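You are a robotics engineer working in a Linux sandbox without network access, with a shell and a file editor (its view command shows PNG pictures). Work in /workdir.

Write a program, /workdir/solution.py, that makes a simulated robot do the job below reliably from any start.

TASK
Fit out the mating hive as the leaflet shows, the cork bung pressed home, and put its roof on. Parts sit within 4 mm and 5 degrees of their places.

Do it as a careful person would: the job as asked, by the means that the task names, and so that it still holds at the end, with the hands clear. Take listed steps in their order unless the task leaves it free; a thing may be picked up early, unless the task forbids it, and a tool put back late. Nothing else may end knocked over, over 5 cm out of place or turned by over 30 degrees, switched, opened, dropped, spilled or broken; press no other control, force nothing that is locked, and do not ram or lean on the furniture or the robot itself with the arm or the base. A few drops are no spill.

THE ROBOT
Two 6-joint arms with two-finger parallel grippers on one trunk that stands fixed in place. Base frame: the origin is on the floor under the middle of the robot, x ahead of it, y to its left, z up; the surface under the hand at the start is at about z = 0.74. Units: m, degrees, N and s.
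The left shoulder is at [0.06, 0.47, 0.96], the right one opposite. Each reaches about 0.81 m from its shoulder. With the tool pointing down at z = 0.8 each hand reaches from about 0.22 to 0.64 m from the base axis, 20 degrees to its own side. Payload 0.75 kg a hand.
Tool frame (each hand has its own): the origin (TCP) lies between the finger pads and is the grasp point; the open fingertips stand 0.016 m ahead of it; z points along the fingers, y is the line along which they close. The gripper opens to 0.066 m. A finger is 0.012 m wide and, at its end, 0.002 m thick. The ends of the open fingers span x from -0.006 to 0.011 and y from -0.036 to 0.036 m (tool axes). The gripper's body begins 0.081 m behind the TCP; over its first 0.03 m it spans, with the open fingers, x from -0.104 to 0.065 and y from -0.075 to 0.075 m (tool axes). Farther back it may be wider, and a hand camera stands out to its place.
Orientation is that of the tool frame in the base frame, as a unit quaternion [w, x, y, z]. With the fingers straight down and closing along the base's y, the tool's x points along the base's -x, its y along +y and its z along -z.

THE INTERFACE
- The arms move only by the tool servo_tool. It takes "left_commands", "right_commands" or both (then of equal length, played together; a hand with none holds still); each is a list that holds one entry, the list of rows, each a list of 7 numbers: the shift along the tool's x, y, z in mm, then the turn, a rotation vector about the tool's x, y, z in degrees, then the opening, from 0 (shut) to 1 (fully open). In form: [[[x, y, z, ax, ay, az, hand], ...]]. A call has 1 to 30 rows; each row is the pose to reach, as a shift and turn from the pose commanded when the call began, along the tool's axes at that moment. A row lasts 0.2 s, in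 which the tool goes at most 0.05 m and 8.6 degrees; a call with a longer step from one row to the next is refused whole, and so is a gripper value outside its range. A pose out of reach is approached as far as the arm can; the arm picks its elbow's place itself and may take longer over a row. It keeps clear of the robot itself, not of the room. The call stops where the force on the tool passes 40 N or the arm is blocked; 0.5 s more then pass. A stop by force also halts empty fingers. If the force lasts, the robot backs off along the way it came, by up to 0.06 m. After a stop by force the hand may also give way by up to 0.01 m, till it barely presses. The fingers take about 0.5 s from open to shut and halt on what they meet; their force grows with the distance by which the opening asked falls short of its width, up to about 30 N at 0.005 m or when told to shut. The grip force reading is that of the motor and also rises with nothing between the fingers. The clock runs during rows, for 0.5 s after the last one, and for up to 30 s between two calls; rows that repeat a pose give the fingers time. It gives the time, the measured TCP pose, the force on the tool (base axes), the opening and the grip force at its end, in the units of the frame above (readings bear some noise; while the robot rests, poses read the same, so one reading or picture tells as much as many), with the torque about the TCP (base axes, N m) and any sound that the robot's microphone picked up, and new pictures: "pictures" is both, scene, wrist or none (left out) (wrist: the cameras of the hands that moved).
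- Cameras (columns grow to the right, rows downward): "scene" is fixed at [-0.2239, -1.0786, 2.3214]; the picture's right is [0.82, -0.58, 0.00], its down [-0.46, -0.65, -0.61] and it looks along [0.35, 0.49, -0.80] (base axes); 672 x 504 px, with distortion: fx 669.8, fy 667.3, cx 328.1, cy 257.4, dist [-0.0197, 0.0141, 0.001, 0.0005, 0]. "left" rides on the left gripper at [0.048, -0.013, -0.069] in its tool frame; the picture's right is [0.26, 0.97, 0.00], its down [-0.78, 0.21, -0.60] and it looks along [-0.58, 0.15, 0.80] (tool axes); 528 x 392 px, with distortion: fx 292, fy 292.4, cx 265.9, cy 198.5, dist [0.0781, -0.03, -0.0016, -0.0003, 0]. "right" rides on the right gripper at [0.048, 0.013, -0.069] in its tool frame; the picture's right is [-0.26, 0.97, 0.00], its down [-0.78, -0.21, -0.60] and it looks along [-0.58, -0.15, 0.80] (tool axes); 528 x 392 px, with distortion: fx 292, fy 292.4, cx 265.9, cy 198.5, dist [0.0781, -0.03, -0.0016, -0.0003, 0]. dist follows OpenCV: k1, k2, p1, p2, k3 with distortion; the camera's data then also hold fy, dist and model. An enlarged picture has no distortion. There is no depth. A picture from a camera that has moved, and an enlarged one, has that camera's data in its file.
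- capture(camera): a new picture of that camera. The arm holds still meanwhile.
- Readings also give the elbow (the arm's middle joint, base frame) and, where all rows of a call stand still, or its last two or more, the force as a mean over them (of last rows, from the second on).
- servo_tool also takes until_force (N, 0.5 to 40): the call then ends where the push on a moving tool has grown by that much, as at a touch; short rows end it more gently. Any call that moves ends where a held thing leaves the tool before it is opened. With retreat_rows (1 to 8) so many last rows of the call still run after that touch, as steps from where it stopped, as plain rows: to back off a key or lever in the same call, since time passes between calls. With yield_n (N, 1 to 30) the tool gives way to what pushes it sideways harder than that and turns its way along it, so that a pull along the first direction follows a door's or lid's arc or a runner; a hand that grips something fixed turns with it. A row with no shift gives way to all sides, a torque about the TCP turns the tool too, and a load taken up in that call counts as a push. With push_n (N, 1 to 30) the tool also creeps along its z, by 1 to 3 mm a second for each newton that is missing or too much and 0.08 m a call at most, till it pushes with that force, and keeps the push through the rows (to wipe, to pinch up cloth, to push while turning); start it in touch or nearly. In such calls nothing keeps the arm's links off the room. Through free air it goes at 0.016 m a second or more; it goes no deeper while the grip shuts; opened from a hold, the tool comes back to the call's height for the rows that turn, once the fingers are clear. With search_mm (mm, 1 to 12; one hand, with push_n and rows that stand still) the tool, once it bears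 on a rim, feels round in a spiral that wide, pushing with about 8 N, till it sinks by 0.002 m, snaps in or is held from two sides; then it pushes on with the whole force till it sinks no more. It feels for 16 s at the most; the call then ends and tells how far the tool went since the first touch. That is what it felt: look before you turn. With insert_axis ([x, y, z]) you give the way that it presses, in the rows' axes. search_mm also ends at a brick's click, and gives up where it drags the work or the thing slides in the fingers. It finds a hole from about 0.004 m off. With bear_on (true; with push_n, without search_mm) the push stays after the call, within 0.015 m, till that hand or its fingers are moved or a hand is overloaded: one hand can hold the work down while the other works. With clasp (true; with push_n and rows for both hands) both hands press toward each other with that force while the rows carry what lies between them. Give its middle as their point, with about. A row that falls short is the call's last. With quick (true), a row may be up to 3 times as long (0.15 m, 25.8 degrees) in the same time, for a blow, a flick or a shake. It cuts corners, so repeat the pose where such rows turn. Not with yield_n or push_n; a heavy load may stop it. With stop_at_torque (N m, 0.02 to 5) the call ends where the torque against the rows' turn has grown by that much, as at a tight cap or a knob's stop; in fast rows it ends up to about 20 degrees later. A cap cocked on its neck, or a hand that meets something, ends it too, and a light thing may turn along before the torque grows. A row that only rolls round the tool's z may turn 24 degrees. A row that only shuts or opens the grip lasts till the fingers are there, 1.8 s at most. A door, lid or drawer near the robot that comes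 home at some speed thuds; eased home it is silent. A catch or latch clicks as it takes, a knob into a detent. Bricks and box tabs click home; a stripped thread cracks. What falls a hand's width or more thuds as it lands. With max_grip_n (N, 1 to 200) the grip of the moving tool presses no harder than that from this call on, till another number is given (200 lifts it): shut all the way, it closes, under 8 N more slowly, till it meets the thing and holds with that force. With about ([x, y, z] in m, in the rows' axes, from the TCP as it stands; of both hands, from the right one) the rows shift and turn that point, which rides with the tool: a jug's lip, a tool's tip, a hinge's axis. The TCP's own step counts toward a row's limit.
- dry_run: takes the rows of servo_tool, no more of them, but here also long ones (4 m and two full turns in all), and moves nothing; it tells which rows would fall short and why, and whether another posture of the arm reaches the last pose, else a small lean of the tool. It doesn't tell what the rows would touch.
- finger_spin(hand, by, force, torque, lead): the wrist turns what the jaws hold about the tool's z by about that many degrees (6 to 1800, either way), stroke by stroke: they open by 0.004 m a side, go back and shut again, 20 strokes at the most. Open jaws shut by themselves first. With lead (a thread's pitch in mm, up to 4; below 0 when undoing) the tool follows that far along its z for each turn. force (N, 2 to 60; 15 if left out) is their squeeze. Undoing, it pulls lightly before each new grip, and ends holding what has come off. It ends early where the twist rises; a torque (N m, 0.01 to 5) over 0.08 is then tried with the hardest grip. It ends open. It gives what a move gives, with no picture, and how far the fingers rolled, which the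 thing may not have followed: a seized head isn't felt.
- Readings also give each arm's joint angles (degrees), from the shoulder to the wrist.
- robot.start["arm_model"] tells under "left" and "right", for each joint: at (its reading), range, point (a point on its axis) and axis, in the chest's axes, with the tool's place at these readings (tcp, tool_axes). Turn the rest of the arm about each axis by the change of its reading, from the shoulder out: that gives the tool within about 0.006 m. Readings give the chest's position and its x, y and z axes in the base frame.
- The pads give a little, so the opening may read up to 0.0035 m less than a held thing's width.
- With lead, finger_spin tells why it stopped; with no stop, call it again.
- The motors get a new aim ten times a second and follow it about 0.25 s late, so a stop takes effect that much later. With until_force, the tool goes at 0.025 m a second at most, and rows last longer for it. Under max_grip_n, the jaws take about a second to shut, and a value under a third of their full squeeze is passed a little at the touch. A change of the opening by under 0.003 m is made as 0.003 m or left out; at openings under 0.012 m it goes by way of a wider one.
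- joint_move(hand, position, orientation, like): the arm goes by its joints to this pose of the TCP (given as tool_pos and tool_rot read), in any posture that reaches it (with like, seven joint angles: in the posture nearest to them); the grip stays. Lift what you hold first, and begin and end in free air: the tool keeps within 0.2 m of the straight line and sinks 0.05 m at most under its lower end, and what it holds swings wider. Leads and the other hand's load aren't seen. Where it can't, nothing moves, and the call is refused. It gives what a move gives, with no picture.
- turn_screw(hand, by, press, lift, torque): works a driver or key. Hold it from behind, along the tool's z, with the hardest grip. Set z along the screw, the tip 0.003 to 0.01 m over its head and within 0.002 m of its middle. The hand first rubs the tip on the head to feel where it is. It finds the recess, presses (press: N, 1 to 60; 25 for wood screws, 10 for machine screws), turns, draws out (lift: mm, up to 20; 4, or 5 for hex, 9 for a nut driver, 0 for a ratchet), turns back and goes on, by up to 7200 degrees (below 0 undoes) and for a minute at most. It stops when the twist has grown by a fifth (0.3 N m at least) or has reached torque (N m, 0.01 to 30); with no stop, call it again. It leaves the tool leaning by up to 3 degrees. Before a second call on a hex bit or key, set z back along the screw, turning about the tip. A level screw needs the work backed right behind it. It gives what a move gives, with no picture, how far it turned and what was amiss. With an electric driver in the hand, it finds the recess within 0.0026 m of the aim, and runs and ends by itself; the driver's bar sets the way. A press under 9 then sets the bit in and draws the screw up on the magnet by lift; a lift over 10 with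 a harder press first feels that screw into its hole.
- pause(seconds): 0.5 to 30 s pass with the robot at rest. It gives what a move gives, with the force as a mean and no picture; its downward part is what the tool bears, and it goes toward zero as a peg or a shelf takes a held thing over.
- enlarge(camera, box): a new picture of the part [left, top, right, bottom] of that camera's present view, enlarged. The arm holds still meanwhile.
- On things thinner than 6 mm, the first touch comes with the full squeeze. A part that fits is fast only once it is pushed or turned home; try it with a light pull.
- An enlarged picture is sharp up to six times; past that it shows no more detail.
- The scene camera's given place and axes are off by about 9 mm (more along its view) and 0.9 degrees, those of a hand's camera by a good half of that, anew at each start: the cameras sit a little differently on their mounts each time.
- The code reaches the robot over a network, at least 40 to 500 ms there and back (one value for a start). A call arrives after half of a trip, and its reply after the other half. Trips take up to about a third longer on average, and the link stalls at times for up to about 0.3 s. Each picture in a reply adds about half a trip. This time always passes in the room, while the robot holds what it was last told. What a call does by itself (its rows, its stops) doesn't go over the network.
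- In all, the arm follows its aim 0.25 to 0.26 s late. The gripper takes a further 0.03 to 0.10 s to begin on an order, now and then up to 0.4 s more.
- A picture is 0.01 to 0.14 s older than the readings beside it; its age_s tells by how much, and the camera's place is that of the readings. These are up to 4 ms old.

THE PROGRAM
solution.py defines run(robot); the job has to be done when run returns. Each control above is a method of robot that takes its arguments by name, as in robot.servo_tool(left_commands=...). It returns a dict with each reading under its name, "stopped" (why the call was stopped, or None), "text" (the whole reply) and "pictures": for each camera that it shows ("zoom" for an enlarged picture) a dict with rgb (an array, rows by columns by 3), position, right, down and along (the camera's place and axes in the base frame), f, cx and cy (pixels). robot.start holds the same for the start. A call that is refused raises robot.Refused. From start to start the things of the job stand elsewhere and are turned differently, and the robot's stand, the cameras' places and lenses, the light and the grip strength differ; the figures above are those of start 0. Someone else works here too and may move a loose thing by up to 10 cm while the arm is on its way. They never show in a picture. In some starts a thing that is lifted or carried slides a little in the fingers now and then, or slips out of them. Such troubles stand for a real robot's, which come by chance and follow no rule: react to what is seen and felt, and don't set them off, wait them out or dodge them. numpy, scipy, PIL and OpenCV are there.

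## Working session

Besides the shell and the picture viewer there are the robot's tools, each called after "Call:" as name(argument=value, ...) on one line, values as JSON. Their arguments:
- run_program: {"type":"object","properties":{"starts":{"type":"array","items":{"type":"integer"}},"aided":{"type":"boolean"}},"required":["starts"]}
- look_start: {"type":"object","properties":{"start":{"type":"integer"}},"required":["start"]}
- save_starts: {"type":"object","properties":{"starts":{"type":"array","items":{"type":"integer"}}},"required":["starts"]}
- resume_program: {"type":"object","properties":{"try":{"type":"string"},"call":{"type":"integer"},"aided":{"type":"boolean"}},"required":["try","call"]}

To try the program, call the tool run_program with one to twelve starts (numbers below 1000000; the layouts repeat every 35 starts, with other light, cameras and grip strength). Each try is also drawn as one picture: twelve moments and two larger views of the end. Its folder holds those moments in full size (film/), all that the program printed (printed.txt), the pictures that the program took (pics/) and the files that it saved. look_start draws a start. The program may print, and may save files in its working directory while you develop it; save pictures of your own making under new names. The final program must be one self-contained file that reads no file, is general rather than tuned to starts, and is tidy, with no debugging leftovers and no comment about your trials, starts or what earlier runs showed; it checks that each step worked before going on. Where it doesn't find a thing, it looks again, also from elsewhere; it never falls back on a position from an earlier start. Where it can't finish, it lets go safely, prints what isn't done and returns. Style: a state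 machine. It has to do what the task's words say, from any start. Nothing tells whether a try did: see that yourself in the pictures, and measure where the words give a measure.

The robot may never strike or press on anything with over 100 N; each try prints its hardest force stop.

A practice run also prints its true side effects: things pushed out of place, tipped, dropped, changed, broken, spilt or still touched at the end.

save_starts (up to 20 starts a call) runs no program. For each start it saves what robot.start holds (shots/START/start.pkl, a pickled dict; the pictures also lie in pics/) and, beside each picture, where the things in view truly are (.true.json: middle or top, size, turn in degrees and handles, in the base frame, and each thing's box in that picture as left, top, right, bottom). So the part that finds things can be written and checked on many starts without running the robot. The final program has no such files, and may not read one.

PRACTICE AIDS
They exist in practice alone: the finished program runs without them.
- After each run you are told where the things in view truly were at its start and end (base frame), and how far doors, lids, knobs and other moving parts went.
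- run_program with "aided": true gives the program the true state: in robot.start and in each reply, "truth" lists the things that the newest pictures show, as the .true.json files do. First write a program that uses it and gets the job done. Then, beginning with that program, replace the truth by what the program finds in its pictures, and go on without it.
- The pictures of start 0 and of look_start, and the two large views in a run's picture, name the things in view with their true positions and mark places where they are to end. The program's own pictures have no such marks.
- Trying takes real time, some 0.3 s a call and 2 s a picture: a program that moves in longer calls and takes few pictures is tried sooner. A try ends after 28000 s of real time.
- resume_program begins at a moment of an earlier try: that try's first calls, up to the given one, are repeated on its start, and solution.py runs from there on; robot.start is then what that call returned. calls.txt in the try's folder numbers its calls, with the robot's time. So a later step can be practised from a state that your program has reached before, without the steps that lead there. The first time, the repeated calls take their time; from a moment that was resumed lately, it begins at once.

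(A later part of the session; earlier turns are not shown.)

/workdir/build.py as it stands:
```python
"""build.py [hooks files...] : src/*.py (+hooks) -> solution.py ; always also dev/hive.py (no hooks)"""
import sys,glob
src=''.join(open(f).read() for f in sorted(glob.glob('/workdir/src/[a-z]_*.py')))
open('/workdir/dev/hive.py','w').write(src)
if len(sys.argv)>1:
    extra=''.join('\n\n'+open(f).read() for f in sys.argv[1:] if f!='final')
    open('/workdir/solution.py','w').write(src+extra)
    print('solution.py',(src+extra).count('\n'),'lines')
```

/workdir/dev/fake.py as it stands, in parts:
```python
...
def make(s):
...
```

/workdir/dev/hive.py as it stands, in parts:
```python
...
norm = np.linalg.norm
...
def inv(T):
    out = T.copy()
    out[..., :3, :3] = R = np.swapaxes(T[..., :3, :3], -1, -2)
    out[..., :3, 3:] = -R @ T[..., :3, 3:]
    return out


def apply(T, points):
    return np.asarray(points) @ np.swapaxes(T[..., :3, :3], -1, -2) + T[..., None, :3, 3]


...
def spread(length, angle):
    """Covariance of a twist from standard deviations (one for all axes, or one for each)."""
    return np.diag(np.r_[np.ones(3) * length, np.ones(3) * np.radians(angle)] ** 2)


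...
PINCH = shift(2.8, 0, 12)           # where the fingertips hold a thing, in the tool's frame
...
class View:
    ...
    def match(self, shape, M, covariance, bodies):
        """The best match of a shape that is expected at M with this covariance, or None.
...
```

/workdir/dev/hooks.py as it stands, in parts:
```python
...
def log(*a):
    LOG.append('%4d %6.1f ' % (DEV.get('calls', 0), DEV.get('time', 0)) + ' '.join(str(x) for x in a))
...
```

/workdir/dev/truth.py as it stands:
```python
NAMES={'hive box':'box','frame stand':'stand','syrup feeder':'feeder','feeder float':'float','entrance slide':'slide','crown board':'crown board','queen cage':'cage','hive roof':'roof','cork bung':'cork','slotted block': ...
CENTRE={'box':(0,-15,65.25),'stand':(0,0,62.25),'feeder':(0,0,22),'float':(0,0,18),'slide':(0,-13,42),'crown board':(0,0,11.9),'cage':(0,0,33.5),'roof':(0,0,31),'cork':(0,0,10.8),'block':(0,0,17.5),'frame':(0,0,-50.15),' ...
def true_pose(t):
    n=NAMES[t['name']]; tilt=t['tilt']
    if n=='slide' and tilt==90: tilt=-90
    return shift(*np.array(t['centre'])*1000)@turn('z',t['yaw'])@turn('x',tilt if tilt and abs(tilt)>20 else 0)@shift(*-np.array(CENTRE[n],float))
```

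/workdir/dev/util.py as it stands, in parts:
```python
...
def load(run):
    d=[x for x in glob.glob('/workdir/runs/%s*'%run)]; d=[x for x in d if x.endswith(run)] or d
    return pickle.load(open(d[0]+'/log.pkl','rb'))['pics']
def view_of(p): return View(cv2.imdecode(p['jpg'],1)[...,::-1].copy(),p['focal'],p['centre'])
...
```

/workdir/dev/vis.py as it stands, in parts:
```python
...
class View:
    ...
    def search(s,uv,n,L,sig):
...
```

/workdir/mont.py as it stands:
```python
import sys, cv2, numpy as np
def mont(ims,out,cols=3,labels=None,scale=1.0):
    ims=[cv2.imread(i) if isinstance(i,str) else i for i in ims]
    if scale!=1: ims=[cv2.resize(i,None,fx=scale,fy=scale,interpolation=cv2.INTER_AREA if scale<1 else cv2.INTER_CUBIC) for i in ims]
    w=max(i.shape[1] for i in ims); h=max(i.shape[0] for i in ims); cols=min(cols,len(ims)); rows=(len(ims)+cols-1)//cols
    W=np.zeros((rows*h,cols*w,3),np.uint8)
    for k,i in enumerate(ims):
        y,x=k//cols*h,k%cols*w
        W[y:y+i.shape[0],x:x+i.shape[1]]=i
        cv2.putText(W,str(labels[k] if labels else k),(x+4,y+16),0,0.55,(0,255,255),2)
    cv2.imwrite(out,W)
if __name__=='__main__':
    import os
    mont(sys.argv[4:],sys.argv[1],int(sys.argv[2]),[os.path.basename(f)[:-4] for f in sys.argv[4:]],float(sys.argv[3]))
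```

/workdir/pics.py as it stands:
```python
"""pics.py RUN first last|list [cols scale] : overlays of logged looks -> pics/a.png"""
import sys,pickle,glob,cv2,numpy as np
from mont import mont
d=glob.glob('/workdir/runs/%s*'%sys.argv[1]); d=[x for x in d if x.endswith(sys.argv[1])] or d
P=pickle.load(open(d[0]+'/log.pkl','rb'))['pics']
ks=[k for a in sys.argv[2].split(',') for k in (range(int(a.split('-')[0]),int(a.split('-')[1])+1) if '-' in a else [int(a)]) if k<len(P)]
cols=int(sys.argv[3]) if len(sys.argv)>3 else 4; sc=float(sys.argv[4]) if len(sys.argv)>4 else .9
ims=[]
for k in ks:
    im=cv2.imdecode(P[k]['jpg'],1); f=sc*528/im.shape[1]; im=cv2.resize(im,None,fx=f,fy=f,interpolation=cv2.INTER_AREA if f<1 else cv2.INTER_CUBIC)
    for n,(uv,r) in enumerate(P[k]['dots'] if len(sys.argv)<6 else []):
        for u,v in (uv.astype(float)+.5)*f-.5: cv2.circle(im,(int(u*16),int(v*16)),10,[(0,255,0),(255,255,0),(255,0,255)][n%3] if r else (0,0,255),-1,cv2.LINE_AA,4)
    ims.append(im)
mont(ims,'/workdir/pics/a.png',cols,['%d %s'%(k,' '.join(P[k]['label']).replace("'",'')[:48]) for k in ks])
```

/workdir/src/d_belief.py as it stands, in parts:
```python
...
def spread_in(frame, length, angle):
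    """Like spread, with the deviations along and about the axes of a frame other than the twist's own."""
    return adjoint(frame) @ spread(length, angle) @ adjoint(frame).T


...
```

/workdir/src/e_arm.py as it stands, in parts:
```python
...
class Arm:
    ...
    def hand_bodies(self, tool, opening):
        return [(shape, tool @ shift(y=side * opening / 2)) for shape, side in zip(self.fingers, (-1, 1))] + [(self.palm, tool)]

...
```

```bash
cd /workdir && sed -n 130,330p runs/011_start8/log.txt | cut -c1-170 | grep -v "settle\|swing\|jaws"
```

```text
 115  208.4 == carry excluder
 117  226.7 == reach excluder
 119  230.4   pic 32 right excluder True 0.77/1 0.80/4 len 386 moved [-1.6 -0.4  1.4  0.5  0.1  0.2] vs truth [ 0.5  1.5 -1.8] tilt 1/0
 119  230.4 == grasp excluder
 121  233.0   pic 33 right excluder True 0.77/1 0.79/2 len 389 moved [ 0.  -0.1  0.6  0.2 -0.1 -0. ] vs truth [ 1.2  1.5 -1.8] tilt 1/0
 127  242.0   pic 34 right excluder True 0.72/1 0.74/2 len 269 moved [ 0.3 -0.8 -1.4  1.2 -0.3  0.3] vs truth [ 0.7  1.1 -1.8] tilt 1/1
 127  242.0   in hand [ 0.4 -0.2  1.   0.4 -1.2 -0.2] 
 127  242.0 PLAN excluder 2.8 R25>box 
 127  242.0 == carry excluder
 131  266.7 == insert excluder
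 134  269.6   pic 35 left box True 0.63/2 0.64/1 len 2178 moved [-1.5 -0.1 -0.4  0.1  0.4  0.2] vs truth [1.1 0.2 0.3] tilt 0/0
 134  269.6   pic 35 left excluder True 0.60/2 0.68/0 len 455 moved [-0.4  0.5  1.  -0.3  1.4 -0.7] vs truth [ 0.4 -0.1 -0.6] tilt 1/2
 135  269.6   pic 36 right box True 0.71/2 0.71/0 len 2396 moved [-1.  -0.1 -0.3  0.   0.1 -0.1] vs truth [1.2 0.2 0.3] tilt 0/0
 135  269.6   pic 36 right excluder True 0.70/11 0.73/4 len 272 moved [ 0.  -0.6  0.   0.  -0.7  0.4] vs truth [-0.7  0.1 -0.5] tilt 1/1
 138  274.8   pic 37 left box True 0.64/1 0.64/0 len 2207 moved [-0.1 -0.  -0.  -0.   0.   0.1] vs truth [1.1 0.2 0.3] tilt 0/0
 138  274.8   pic 37 left excluder True 0.65/2 0.65/0 len 465 moved [-0.   0.3 -0.1 -0.   0.1 -0. ] vs truth [ 0.8 -0.4 -0.7] tilt 0/0
 139  274.8   pic 38 right box True 0.72/1 0.72/1 len 2537 moved [-0.   0.  -0.1  0.   0.  -0. ] vs truth [1.1 0.2 0.3] tilt 0/0
 139  274.8   pic 38 right excluder True 0.71/3 0.72/5 len 274 moved [-0.1 -0.2 -0.   0.  -0.1  0. ] vs truth [-0.6  1.2 -1. ] tilt 0/0
 142  281.7   lower 104.0 True at [ -0.4  -0.7 104.7  -0.3  -0.1   0.1] 
 144  283.3   pic 39 left box True 0.65/1 0.65/0 len 2133 moved [-0.1  0.   0.1 -0.   0.   0. ] vs truth [1.1 0.2 0.3] tilt 0/0
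 144  283.3   pic 39 left excluder True 0.64/1 0.65/1 len 574 moved [-0.2 -0.  -0.1  0.  -0.  -0. ] vs truth [ 1.1 -0.4 -0.1] tilt 1/0
 145  283.3   pic 40 right box True 0.70/2 0.71/0 len 2449 moved [ 0.1 -0.4 -0.1 -0.   0.  -0. ] vs truth [1.1 0.2 0.3] tilt 0/0
 145  283.3   pic 40 right excluder True 0.70/1 0.77/5 len 272 moved [-0.  -0.6  1.5 -0.4  7.4 -0. ] vs truth [ 0.3 -6.2  0.5] tilt 0/8
 151  292.9   pic 41 left box True 0.61/1 0.62/0 len 2121 moved [ 0.  -0.   0.1 -0.  -0.   0. ] vs truth [1.1 0.2 0.3] tilt 0/0
 151  292.9   pic 41 left excluder True 0.52/7 0.61/4 len 624 moved [ 0.2  1.1 -1.5  0.5 -6.6 -0.3] vs truth [ 0.9  0.3 -0.6] tilt 7/7
 152  292.9   pic 42 right box True 0.69/2 0.69/0 len 2285 moved [-0.7  0.2  0.   0.   0.1 -0.1] vs truth [1.1 0.3 0.3] tilt 0/0
 152  292.9   pic 42 right excluder True 0.69/4 0.67/0 len 282 moved [ 0.5 -0.4 -0.1  0.1 -0.2  0.2] vs truth [-0.4  1.3 -0.7] tilt 7/7
 157  301.3   pic 43 left box True 0.65/0 0.65/0 len 2132 moved [-0.  0.  0. -0. -0.  0.] vs truth [1.2 0.3 0.3] tilt 0/0
 157  301.3   pic 43 left excluder True 0.64/1 0.64/1 len 582 moved [-0.4  0.1 -0.1  0.  -0.  -0.1] vs truth [ 1.3  0.1 -0.3] tilt 1/0
 158  301.3   pic 44 right box True 0.71/1 0.71/0 len 2493 moved [ 0.  -0.2 -0.   0.   0.  -0. ] vs truth [1.1 0.2 0.3] tilt 0/0
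 158  301.3   pic 44 right excluder True 0.70/5 0.77/7 len 259 moved [-0.9 -1.4  3.7 -1.3  7.8  0.1] vs truth [ 2.3 -7.1  3.4] tilt 1/8
 164  311.3   pic 45 left box True 0.40/18 0.62/2 len 2072 moved [-5.3 -2.3  0.1 -0.1 -0.  -1.4] vs truth [ 1.1 -0.   0.3] tilt 0/0
 164  311.3   pic 45 left excluder True 0.53/21 0.59/6 len 636 moved [ 0.2  1.8 -3.5  1.4 -7.5 -0.4] vs truth [ 0.8 -0.2 -1. ] tilt 8/8
 165  311.3   pic 46 right box True 0.67/1 0.67/1 len 2236 moved [-0.  -0.  -0.3  0.   0.1 -0.1] vs truth [ 1.  -0.1  0.2] tilt 0/0
 165  311.3   pic 46 right excluder True 0.70/4 0.68/6 len 274 moved [ 0.8 -0.4 -0.1  0.   0.3  0.5] vs truth [-0.8  1.  -1.2] tilt 8/8
 171  323.0   lower 87.0 True at [ 0.5 -0.3 88.  -0.1 -0.3 -0.1] 
 174  326.8   pic 47 left box True 0.74/1 0.74/1 len 1658 moved [ 0.2 -0.   0.2 -0.  -0.1  0. ] vs truth [ 1.1 -0.1  0.3] tilt 0/0
 174  326.8   pic 47 left excluder True 0.70/5 0.71/0 len 506 moved [-0.5  0.3  0.4  0.3  0.2  0.2] vs truth [ 1.3  0.2 -1.1] tilt 0/0
 175  326.8   pic 48 right box True 0.74/6 0.74/4 len 946 moved [-0.4 -0.4  0.7 -0.1  0.1  0.1] vs truth [ 1.1 -0.   0.3] tilt 0/0
 175  326.8   pic 48 right excluder True 0.68/1 0.70/4 len 277 moved [ 0.  -0.1  0.   0.  -0.1 -0. ] vs truth [-0.8  0.7 -2. ] tilt 0/0
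 178  333.8   lower 12.0 True at [ 0.5  0.7 12.8 -0.1  0.1  0. ] 
 180  337.0   lower -1.5 True at [ 0.5 -0.6  0.1 -0.1 -0.1 -0.1] 
 180  337.0 == release excluder
 185  344.2   pic 49 right box True 0.63/5 0.63/1 len 2497 moved [ 1.  -0.6 -0.1 -0.  -0.2 -0. ] vs truth [1.  0.9 0.3] tilt 0/0
 185  344.2   pic 49 right excluder True 0.78/3 0.78/8 len 454 moved [ 0.5 -1.1  1.3  0.4  0.5 -0.1] vs truth [0.8 0.4 0.6] tilt 0/1
 186  344.2   pic 50 left box True 0.75/3 0.75/0 len 2052 moved [ 0.3  0.1  0.   0.  -0.   0.1] vs truth [1.1 0.8 0.3] tilt 0/0
 186  344.2   pic 50 left excluder True 0.67/1 0.71/1 len 499 moved [ 0.  -0.  -0.7 -0.1 -0.1 -0. ] vs truth [ 1.   0.4 -0.1] tilt 0/0
 186  344.2 RELEASED excluder off [ 0.6 -1.   0.6  0.3  0.4 -0.1] 
 186  344.2 PLAN frame 9.0 L35>air R35>box (6.4s)
 186  344.2 == reach frame
 188  357.1   pic 51 left stand True 0.66/1 0.66/0 len 1461 moved [-0.5 -0.6 -0.3 -0.1  0.2 -0.2] vs truth [0.2 1.6 0.3] tilt 0/0
 188  357.1   pic 51 left frame True 0.83/12 0.82/2 len 616 moved [ 0.1 -0.2  0.1  0.3 -1.6  0.1] vs truth [ 1.2  0.2 -1.3] tilt 0/2
 188  357.1 == grasp frame
 190  360.0   pic 52 left frame True 0.80/6 0.82/2 len 658 moved [ 0.2 -0.2 -0.4  0.1 -0.4 -0.1] vs truth [ 1.2  0.2 -1.5] tilt 0/2
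 195  369.1   pic 53 left frame True 0.77/2 0.77/2 len 416 moved [ 0.3  0.2 -0.  -0.9 -0.9  0.1] vs truth [-0.1 -0.6 -1.9] tilt 1/3
 195  369.1   in hand [ 0.3  0.3 -0.2 -0.6 -0.9 -0.6] 
 195  369.1 PLAN frame 7.0 L36>air R35>box (5.8s)
 195  369.1 == carry frame
 197  388.8 == reach frame
 200  401.7   pic 54 right frame True 0.65/8 0.68/3 len 573 moved [-0.1  0.1  0.8 -0.1 -1.  -0. ] vs truth [-0.7  0.4 -0.8] tilt 2/0
 200  401.7 == grasp frame
 202  404.4   pic 55 right frame True 0.66/5 0.71/1 len 760 moved [ 0.5 -1.4  1.   0.4 -0.   0. ] vs truth [-0.9  0.6 -0.2] tilt 2/1
 208  414.1   pic 56 right frame True 0.72/2 0.75/1 len 420 moved [-0.4 -0.9  1.3 -0.8 -0.8 -0.2] vs truth [0.  2.2 1.7] tilt 1/1
 208  414.1   in hand [ 1.3  0.2 -0.2  0.6  0.8  0.6] 
 208  414.1 PLAN frame 0.0 R34>box 
 208  414.1 == carry frame
 212  439.2 == insert frame
 214  440.8   pic 57 left box True 0.66/1 0.66/0 len 1989 moved [ 0.8 -0.   0.5 -0.  -0.1  0.1] vs truth [1.1 0.6 0.3] tilt 0/0
 214  440.8   pic 57 left frame True 0.72/45 0.74/1 len 988 moved [-0.6  1.3 -3.3  0.9  2.6 -0.3] vs truth [ 0.7 -0.7 -1.3] tilt 2/3
 215  440.8   pic 58 right box True 0.69/1 0.70/0 len 2127 moved [ 0.1 -0.3  0.2  0.1  0.   0. ] vs truth [1.1 0.6 0.3] tilt 0/0
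 215  440.8   pic 58 right frame True 0.72/4 0.73/1 len 497 moved [ 1.1 -0.2  0.4 -0.1  0.2  0.2] vs truth [-0.6  0.8 -1.4] tilt 2/3
 223  453.1   pic 59 left box True 0.67/0 0.67/0 len 1436 moved [-0.1 -0.   0.1 -0.   0.   0. ] vs truth [1.1 0.6 0.3] tilt 0/0
 223  453.1   pic 59 left frame True 0.72/1 0.73/0 len 1033 moved [-0.1  0.3  0.1 -0.  -0.  -0.1] vs truth [ 0.3 -0.1 -0.9] tilt 1/0
 224  453.1   pic 60 right box True 0.70/3 0.72/1 len 2049 moved [ 0.7 -0.3 -0.   0.  -0.1 -0. ] vs truth [1.1 0.6 0.3] tilt 0/0
 224  453.1   pic 60 right frame True 0.70/1 0.72/0 len 497 moved [ 0.1 -0.   0.1 -0.  -0.1  0. ] vs truth [-1.3  0.7 -1.4] tilt 1/0
 230  462.5   pic 61 left box True 0.66/1 0.66/0 len 1494 moved [-0.1 -0.2  0.1 -0.   0.  -0. ] vs truth [1.1 0.6 0.3] tilt 0/0
 230  462.5   pic 61 left frame True 0.74/2 0.74/0 len 1071 moved [-0.1  0.4  0.2  0.   0.  -0.1] vs truth [ 0.8 -0.2 -0.5] tilt 1/0
 231  462.5   pic 62 right box True 0.71/1 0.71/0 len 2046 moved [-0.   0.   0.1  0.   0.  -0. ] vs truth [1.1 0.6 0.3] tilt 0/0
 231  462.5   pic 62 right frame True 0.70/1 0.72/0 len 497 moved [ 0.  -0.   0.1 -0.  -0.1  0. ] vs truth [-0.6  0.4 -0.8] tilt 1/0
 237  473.5   lower 101.0 True at [-0.9 -0.4 98.4  0.3 -0.1  0.1] 
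 240  477.5   pic 63 left box True 0.73/1 0.73/0 len 1988 moved [ 0.1 -0.   0.1 -0.  -0.   0. ] vs truth [1.1 0.6 0.3] tilt 0/0
 240  477.5   pic 63 left frame True 0.38/6 0.72/1 len 835 moved [ 0.3 -1.3 -3.7  4.4 -0.8  0.5] vs truth [ 0.7  0.1 -0.8] tilt 5/5
 241  477.5   pic 64 right box True 0.60/4 0.62/2 len 1109 moved [-0.7 -0.1 -0.3  0.1  0.2 -0.1] vs truth [1.1 0.6 0.3] tilt 0/0
 241  477.5   pic 64 right frame True 0.70/2 0.81/5 len 313 moved [-2.3 -1.6  7.2 -3.2 -4.5 -0.6] vs truth [4.5 2.7 5.8] tilt 5/5
 247  487.2   pic 65 left box True 0.71/1 0.71/0 len 2040 moved [ 0.   0.1 -0.1  0.  -0.   0. ] vs truth [1.1 0.6 0.3] tilt 0/0
 247  487.2   pic 65 left frame True 0.45/18 0.73/4 len 734 moved [ 1.1  1.4 -7.5  5.1  2.8 -1.3] vs truth [ 0.8  1.2 -1.7] tilt 5/6
 248  487.2   pic 66 right box True 0.54/3 0.56/2 len 862 moved [-0.3  0.  -0.3  0.   0.1 -0. ] vs truth [1.2 0.6 0.3] tilt 0/0
 248  487.2   pic 66 right frame True 0.71/9 0.81/4 len 318 moved [-1.3 -0.8  7.2 -4.2 -2.6  1.1] vs truth [4.  2.8 5. ] tilt 5/1
 253  495.4   pic 67 left box True 0.71/0 0.71/0 len 2039 moved [-0.   0.1 -0.   0.   0.   0. ] vs truth [1.2 0.6 0.3] tilt 0/0
 253  495.4   pic 67 left frame True 0.41/1 0.72/5 len 895 moved [ 1.4  1.3 -7.1  4.   5.8  0.1] vs truth [ 0.1 -1.1 -0.9] tilt 5/7
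 254  495.4   pic 68 right box True 0.53/3 0.56/1 len 925 moved [-0.3  0.1 -0.1  0.1  0.1 -0.1] vs truth [1.2 0.6 0.3] tilt 0/0
 254  495.4   pic 68 right frame True 0.58/4 0.83/6 len 315 moved [-2.1 -1.2  6.8 -3.3 -5.7  0.3] vs truth [4.  2.9 5.1] tilt 5/0
 261  508.2   lower 12.0 True at [-0.5 -1.2 13.4 -0.  -0.1 -0.3] 
 266  515.6   lower -1.5 False at [-0.1 -1.1  6.1 -0.4 -0.6 -0.5] 
 266  515.6 == release frame
 271  523.5   pic 69 right box True 0.62/5 0.62/3 len 2663 moved [ 0.5 -0.2  0.4 -0.1 -0.2  0. ] vs truth [1.1 0.6 0.3] tilt 0/0
 271  523.5   pic 69 right frame True 0.88/6 0.88/3 len 598 moved [ 0.7  0.   2.1 -0.1  0.4 -0.1] vs truth [1.6 0.4 0.7] tilt 0/0
 272  523.5   pic 70 left box True 0.75/0 0.75/0 len 2343 moved [-0.1 -0.   0.  -0.   0.   0. ] vs truth [1.1 0.6 0.3] tilt 0/0
 272  523.5   pic 70 left frame True 0.76/5 0.79/0 len 684 moved [ 0.4  0.4 -1.   0.3  0.2  0. ] vs truth [ 1.   0.5 -0.3] tilt 0/1
 272  523.5 RELEASED frame off [ 1.   0.4  1.   0.2  0.6 -0. ] 
 272  523.5 PLAN frame 2.1 L35>box 
 272  523.5 == reach frame
 274  529.9   pic 71 left stand True 0.64/1 0.65/0 len 1481 moved [ 0.4  0.1  0.2 -0.   0.   0. ] vs truth [0.2 1.8 0.2] tilt 0/0
 274  529.9   pic 71 left frame True 0.85/6 0.84/0 len 599 moved [-0.  -0.1 -0.2  0.2 -1.1  0.2] vs truth [ 0.3  0.9 -1.5] tilt 0/1
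 274  529.9 == grasp frame
 276  532.8   pic 72 left frame True 0.80/18 0.83/1 len 683 moved [ 0.3 -0.2 -0.2  0.1 -0.7 -0. ] vs truth [ 0.2  0.8 -1.6] tilt 0/2
 282  543.5   pic 73 left frame True 0.77/1 0.81/2 len 450 moved [-0.1  0.3  1.   0.5  0.9  0.6] vs truth [ 1.9  1.5 -0.7] tilt 1/1
 282  543.5   in hand [ 0.7  0.1 -0.4  1.   0.4  0. ] 
 282  543.5 PLAN frame 0.0 L35>box 
 282  543.5 == carry frame
 286  560.2 == insert frame
 289  563.2   pic 74 right box True 0.65/2 0.65/1 len 1076 moved [-0.1 -0.2 -0.4 -0.2 -0.   0.1] vs truth [1.2 0.6 0.3] tilt 0/0
 289  563.2   pic 74 right frame True 0.63/5 0.61/4 len 1101 moved [ 0.2  0.5  1.5 -0.5  0.1 -0.4] vs truth [ 1.6  3.3 -0.8] tilt 1/1
 290  563.2   pic 75 left box True 0.76/7 0.76/2 len 1783 moved [-1.8 -0.8 -0.7 -0.2  0.2 -0. ] vs truth [1.2 0.7 0.3] tilt 0/0
 290  563.2   pic 75 left frame True 0.76/1 0.75/1 len 448 moved [ 0.   0.   0.   0.  -0.1  0. ] vs truth [ 0.9  1.2 -0.5] tilt 1/1
 299  576.7   pic 76 right box True 0.66/0 0.66/0 len 1082 moved [-0. -0. -0. -0.  0.  0.] vs truth [1.2 0.7 0.3] tilt 0/0
 299  576.7   pic 76 right frame True 0.64/2 0.66/0 len 1088 moved [ 0.2  0.  -0.2 -0.   0.1 -0.1] vs truth [ 1.2  2.4 -0.4] tilt 1/0
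 300  576.7   pic 77 left box True 0.75/1 0.75/0 len 1894 moved [-0.3 -0.1 -0.2 -0.   0.1  0. ] vs truth [1.2 0.7 0.3] tilt 0/0
 300  576.7   pic 77 left frame True 0.74/2 0.70/2 len 451 moved [-0.   0.1  0.   0.  -0.1  0. ] vs truth [ 1.8  1.7 -1.1] tilt 1/0
 303  581.5   pic 78 right box True 0.65/0 0.64/0 len 1055 moved [ 0. -0. -0. -0. -0.  0.] vs truth [1.2 0.7 0.3] tilt 0/0
 303  581.5   pic 78 right frame True 0.64/1 0.64/0 len 1093 moved [ 0.  -0.1  0.1 -0.   0.1 -0. ] vs truth [ 2.   2.1 -0.5] tilt 1/0
 304  581.5   pic 79 left box True 0.75/0 0.76/0 len 1892 moved [-0.1  0.  -0.   0.   0.   0. ] vs truth [1.2 0.7 0.3] tilt 0/0
 304  581.5   pic 79 left frame True 0.75/2 0.74/4 len 451 moved [-0.   0.   0.   0.  -0.1  0. ] vs truth [ 1.7  1.3 -1.2] tilt 1/0
 308  589.3   lower 101.0 True at [  0.7  -0.2 100.3  -0.3   0.1  -0.3] 
 310  591.9   pic 80 right box True 0.66/0 0.66/0 len 1230 moved [ 0.   0.1  0.  -0.  -0.   0. ] vs truth [1.2 0.7 0.3] tilt 0/0
 310  591.9   pic 80 right frame True 0.65/2 0.63/0 len 478 moved [ 0.3  0.  -0.2 -0.1  0.1 -0.1] vs truth [ 1.1  1.9 -1.2] tilt 1/0
 311  591.9   pic 81 left box True 0.72/2 0.72/1 len 470 moved [-0.5  0.1 -0.2  0.1  0.1 -0. ] vs truth [1.2 0.7 0.3] tilt 0/0
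 311  591.9   pic 81 left frame True 0.76/3 0.75/0 len 451 moved [-0.   0.1  0.  -0.  -0.1 -0. ] vs truth [ 1.4  1.2 -0.6] tilt 1/0
 313  596.9   lower 12.0 True at [-0.   0.7 12.3  0.1  0.   0.2] 
 317  602.8   lower -1.5 True at [ 0.3  0.9  0.5  0.1 -0.3  0.1] 
 317  602.8 == release frame
```

```bash
cd /workdir && python3 pics.py 011_start8 38,40,63,64,66,68 3 1.0 && cp pics/a.png pics/a1.png && python3 pics.py 011_start8 38,40,63,64,66,68 3 1.0 raw
```

```text
(no output)
```

View /workdir/pics/a1.png

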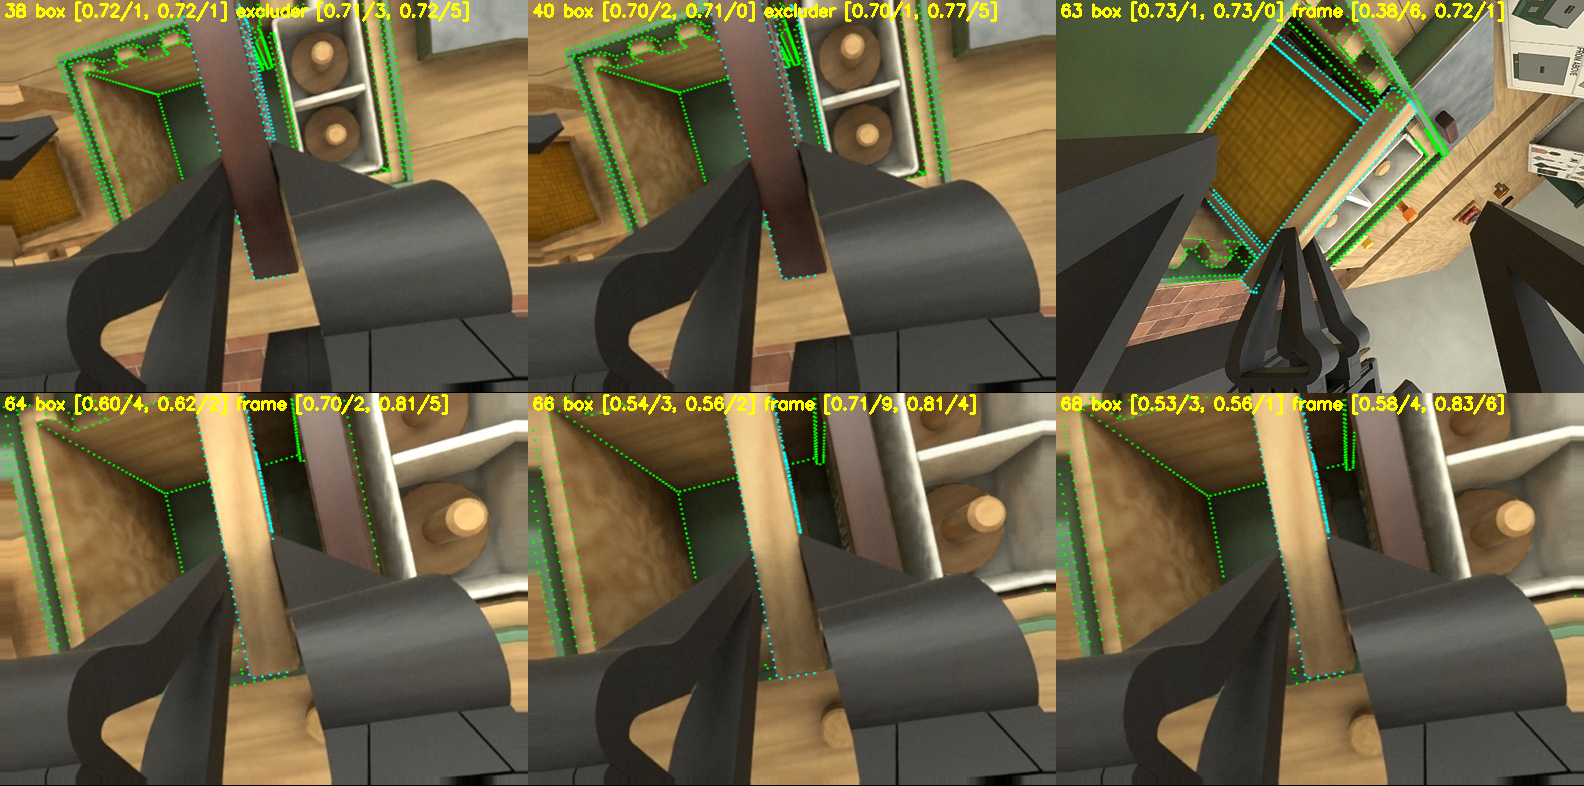

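```bash
cd /workdir && cat > dev/bench.py <<'EOF'
"""bench.py RUN [names] : re-match logged fits with a wide prior; errors against truth"""
from util import *
import re,types
def cases(run):
    d=[x for x in glob.glob('/workdir/runs/%s*'%run)][0]
    P=pickle.load(open(d+'/log.pkl','rb'))['pics']; lines=[l for l in open(d+'/log.txt') if re.search(r'  pic \d+',l)]
    fits=[(k,p,f) for k,p in enumerate(P) for f in p['fits']]
    for (k,p,f),l in zip(fits,lines):
        m=re.search(r'vs truth \[(.*)\] tilt (-?\d+)/',l)
        if m: yield k,p,f,apply(f['C']@f['after'],CENTRE[f['name']])[0]-np.array(m[1].split(),float),int(m[2])
if __name__=='__main__':
    import fake
    cell=fake.make(8); K={t.name:t.shape for t in cell.things}
    names=sys.argv[2].split(',') if len(sys.argv)>2 else list(K); out={}; t0=time.time()
    for k,p,f,centre,tilt in cases(sys.argv[1]):
        if f['name'] not in names or f['camera']=='scene': continue
        view=view_of(p); back=inv(f['C']); bodies=[(K[n],back@T) for n,T in f['others']]; held=None
        for arm,(q,op,tool) in zip(cell.arms,f['arms']):
            b=arm.hand_bodies(tool,op); bodies+=[(s,back@T) for s,T in (b[:2] if arm.side==f['camera'] else b)]
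            if op<45 and norm(tool[:3,3]-centre)<70: held=tool
        M=f['after'] if abs(np.degrees(np.arccos(min(1,(f['C']@f['after'])[2,2])))-tilt)<3 else f['before']
        slip=spread_in(inv(f['C']@M)@held@PINCH,5*np.array([1,.25,1]),5*np.array([.7,1.5,.7])) if held is not None else spread((5,5,3),(3,3,5))
        m=view.match(K[f['name']],M,f['doubt']+slip,bodies)
        if m is None: continue
        T=f['C']@m.pose; e=apply(T,CENTRE[f['name']])[0]-centre-(1.1,.5,0); te=np.degrees(np.arccos(min(1,T[2,2])))-tilt
        own=held is not None and norm(f['C'][:3,3]-held[:3,3])<100
        out.setdefault((f['name'],'own' if own else 'held' if held is not None else 'rest'),[]).append((norm(e),abs(te),m.score))
        if norm(e)>4 or abs(te)>3: print(k,f['name'],'own' if own else '',e,'tilt %.1f'%te,'%.2f'%m.score)
    for k,v in out.items(): v=np.array(v); print(k,len(v),'pos rms %.1f tilt rms %.1f score %.2f min %.2f'%(*np.sqrt((v[:,:2]**2).mean(0)),v[:,2].mean(),v[:,2].min()))
    print('time',time.time()-t0)
EOF
python3 build.py && cd dev && python3 bench.py 011_start8
```

```text
6 feeder  [-0.93 -0.1   6.29] tilt 0.8 0.55
30 excluder  [-1.06  0.55 -4.54] tilt 0.5 0.75
31 excluder own [-4.4  -2.8  -6.57] tilt 1.8 0.81
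32 excluder  [-2.96 -1.84  3.25] tilt 6.8 0.79
33 excluder  [-2.33  1.37  1.94] tilt 3.2 0.78
34 excluder own [-3.22  3.07  1.38] tilt 3.2 0.72
36 excluder own [-0.33 -7.01  3.3 ] tilt 6.5 0.71
38 excluder own [ 0.43 -6.61  2.46] tilt 8.0 0.70
40 excluder own [-1.02 -6.77  0.21] tilt 7.6 0.75
42 excluder own [ 5.39 -0.31  9.73] tilt 4.6 0.69
44 excluder own [-0.18 -7.57  1.59] tilt 6.7 0.74
48 excluder own [3.09 3.34 3.98] tilt 6.3 0.68
50 excluder  [-2.19 -4.45 -2.09] tilt 1.4 0.66
51 frame  [ 2.6  -0.1   1.11] tilt 4.1 0.80
52 frame  [ 2.74 -0.5   1.5 ] tilt 5.0 0.79
53 frame own [ 2.56 -1.16  4.07] tilt 4.9 0.78
54 frame  [-1.55  0.3   6.87] tilt 2.5 0.67
56 frame own [-2.1   5.01  6.73] tilt 4.3 0.79
58 frame own [2.24 3.74 5.82] tilt 1.4 0.73
60 frame own [1.43 3.3  5.36] tilt 5.4 0.71
64 frame own [1.06 3.06 6.85] tilt 2.1 0.81
66 frame own [3.57 2.25 5.23] tilt -4.9 0.80
68 box  [-4.42 -1.11  1.13] tilt 2.1 0.49
68 frame own [2.92 2.38 5.14] tilt -4.5 0.82
72 frame  [ 1.09 -0.62 -0.15] tilt 4.9 0.81
73 frame own [ 0.6  -4.45 -1.85] tilt 5.9 0.78
75 frame own [ 2.6  -2.16  1.42] tilt 6.0 0.74
77 frame own [-4.41  1.29 -3.14] tilt 6.6 0.69
79 frame own [-5.34  0.73 -4.35] tilt 7.0 0.69
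82 frame  [ 1.62 -1.79  2.81] tilt 4.2 0.87
84 frame  [ 0.33 -0.69 -0.51] tilt 3.2 0.77
91 frame  [ 1.47 -0.9   0.49] tilt 4.1 0.79
93 frame  [ 0.4  -1.3  -0.86] tilt 3.4 0.78
94 frame  [ 0.16 -0.6  -1.79] tilt 3.5 0.79
95 frame own [ 1.15 -2.29 -0.32] tilt 5.2 0.74
102 frame  [2.06 1.01 1.63] tilt 5.2 0.83
103 frame  [-1.44  3.82 -0.83] tilt 1.0 0.63
104 frame  [2.16 0.63 1.69] tilt 5.8 0.84
105 frame  [-2.01 -2.68 -2.59] tilt 5.4 0.84
106 frame own [-0.35 -2.49 -0.82] tilt 4.2 0.75
122 frame  [ 0.98  0.07 -0.29] tilt 4.3 0.79
131 frame  [ 0.77  1.38 -0.18] tilt 3.6 0.79
134 frame  [-1.79 -0.24 -2.9 ] tilt 3.1 0.78
142 frame  [1.1  0.53 0.83] tilt 4.8 0.79
144 frame  [-0.74  0.33 -1.36] tilt 3.1 0.77
145 frame  [0.95 0.9  1.25] tilt 5.1 0.76
146 frame own [-1.36 -4.64 -2.74] tilt 6.2 0.77
147 frame  [-1.34  4.02 -0.07] tilt 0.5 0.66
148 frame own [-2.49 -2.87 -2.67] tilt 2.8 0.77
150 frame own [-2.33 -4.3  -2.46] tilt 2.3 0.77
153 frame  [0.94 0.86 0.8 ] tilt 3.5 0.85
154 frame  [2.97 0.36 2.25] tilt 5.5 0.85
163 frame  [-3.73 -3.68 -3.87] tilt 5.4 0.75
169 frame  [-1.58 -2.15 -2.21] tilt 4.8 0.77
171 frame  [-0.29 -0.22 -0.98] tilt 3.7 0.78
172 frame  [-1.07  0.51 -2.87] tilt 3.3 0.78
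178 frame  [ 1.3  -0.3   0.84] tilt 5.7 0.79
180 frame  [-0.25 -1.03 -1.22] tilt 4.8 0.79
181 frame  [ 1.96 -1.22 -3.06] tilt 4.0 0.75
182 frame own [-1.24 -2.05 -1.43] tilt 4.5 0.73
187 frame  [0.58 0.25 0.59] tilt 3.3 0.84
189 frame  [1.14 0.06 1.43] tilt 4.4 0.84
190 frame  [-1.44 -2.79 -2.19] tilt 4.9 0.83
199 frame  [ 2.63  0.43 -3.15] tilt 2.8 0.76
202 frame own [ 9.64  3.95 15.19] tilt 7.9 0.75
204 frame own [2.96 1.37 4.59] tilt 5.2 0.74
207 frame  [ 2.06 -0.66  3.59] tilt 2.7 0.89
208 frame  [-6.78 12.29 -5.14] tilt 3.1 0.82
221 crown board  [-3.66  1.74 -0.22] tilt 0.3 0.74
222 crown board own [-4.05  2.11 -0.8 ] tilt -0.6 0.69
223 box  [-2.4   2.49 -7.97] tilt 1.3 0.72
225 box  [-2.46  2.5  -2.81] tilt 3.1 0.72
232 box  [-2.32 -4.5   0.94] tilt 2.4 0.77
234 box  [-1.02 -4.01 -2.61] tilt 0.2 0.62
235 box  [-1.7  -2.06 -6.07] tilt 1.3 0.84
236 box  [-0.84 -5.86 -1.22] tilt 1.4 0.66
237 box  [-0.72 -0.63 -3.85] tilt 3.4 0.83
238 box  [-1.22 -7.06 -2.84] tilt 0.6 0.60
239 box  [-1.04 -1.59 -5.51] tilt 1.3 0.84
240 box  [-1.14 -8.55 -0.68] tilt 0.8 0.43
('crown board', 'rest') 7 pos rms 3.2 tilt rms 0.3 score 0.74 min 0.71
('roof', 'rest') 1 pos rms 1.2 tilt rms 0.1 score 0.76 min 0.76
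('feeder', 'rest') 3 pos rms 3.7 tilt rms 0.5 score 0.62 min 0.55
('feeder', 'own') 4 pos rms 1.3 tilt rms 0.4 score 0.64 min 0.63
('box', 'rest') 82 pos rms 2.4 tilt rms 0.9 score 0.67 min 0.43
('feeder', 'held') 2 pos rms 1.2 tilt rms 0.6 score 0.62 min 0.61
('float', 'rest') 6 pos rms 1.5 tilt rms 0.7 score 0.63 min 0.57
('float', 'own') 6 pos rms 2.1 tilt rms 0.9 score 0.61 min 0.54
('float', 'held') 2 pos rms 0.9 tilt rms 0.6 score 0.54 min 0.54
('stand', 'rest') 90 pos rms 2.1 tilt rms 0.3 score 0.58 min 0.47
('excluder', 'rest') 4 pos rms 3.9 tilt rms 1.5 score 0.72 min 0.66
('excluder', 'own') 9 pos rms 7.2 tilt rms 5.6 score 0.72 min 0.66
('excluder', 'held') 9 pos rms 2.2 tilt rms 2.5 score 0.64 min 0.53
('frame', 'rest') 60 pos rms 3.2 tilt rms 3.3 score 0.77 min 0.61
('frame', 'own') 56 pos rms 4.5 tilt rms 3.0 score 0.74 min 0.69
('frame', 'held') 42 pos rms 2.6 tilt rms 0.7 score 0.65 min 0.57
('slide', 'rest') 3 pos rms 2.1 tilt rms 0.8 score 0.69 min 0.66
('slide', 'own') 3 pos rms 2.6 tilt rms 0.6 score 0.70 min 0.65
('slide', 'held') 1 pos rms 0.7 tilt rms 0.1 score 0.72 min 0.72
('crown board', 'own') 5 pos rms 2.7 tilt rms 0.3 score 0.71 min 0.69
('crown board', 'held') 2 pos rms 2.1 tilt rms 0.4 score 0.75 min 0.75
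('cork', 'rest') 2 pos rms 1.5 tilt rms 0.3 score 0.53 min 0.50
('cork', 'own') 6 pos rms 1.4 tilt rms 0.5 score 0.55 min 0.54
('cork', 'held') 5 pos rms 1.2 tilt rms 0.4 score 0.59 min 0.57
time 53.059831857681274
```

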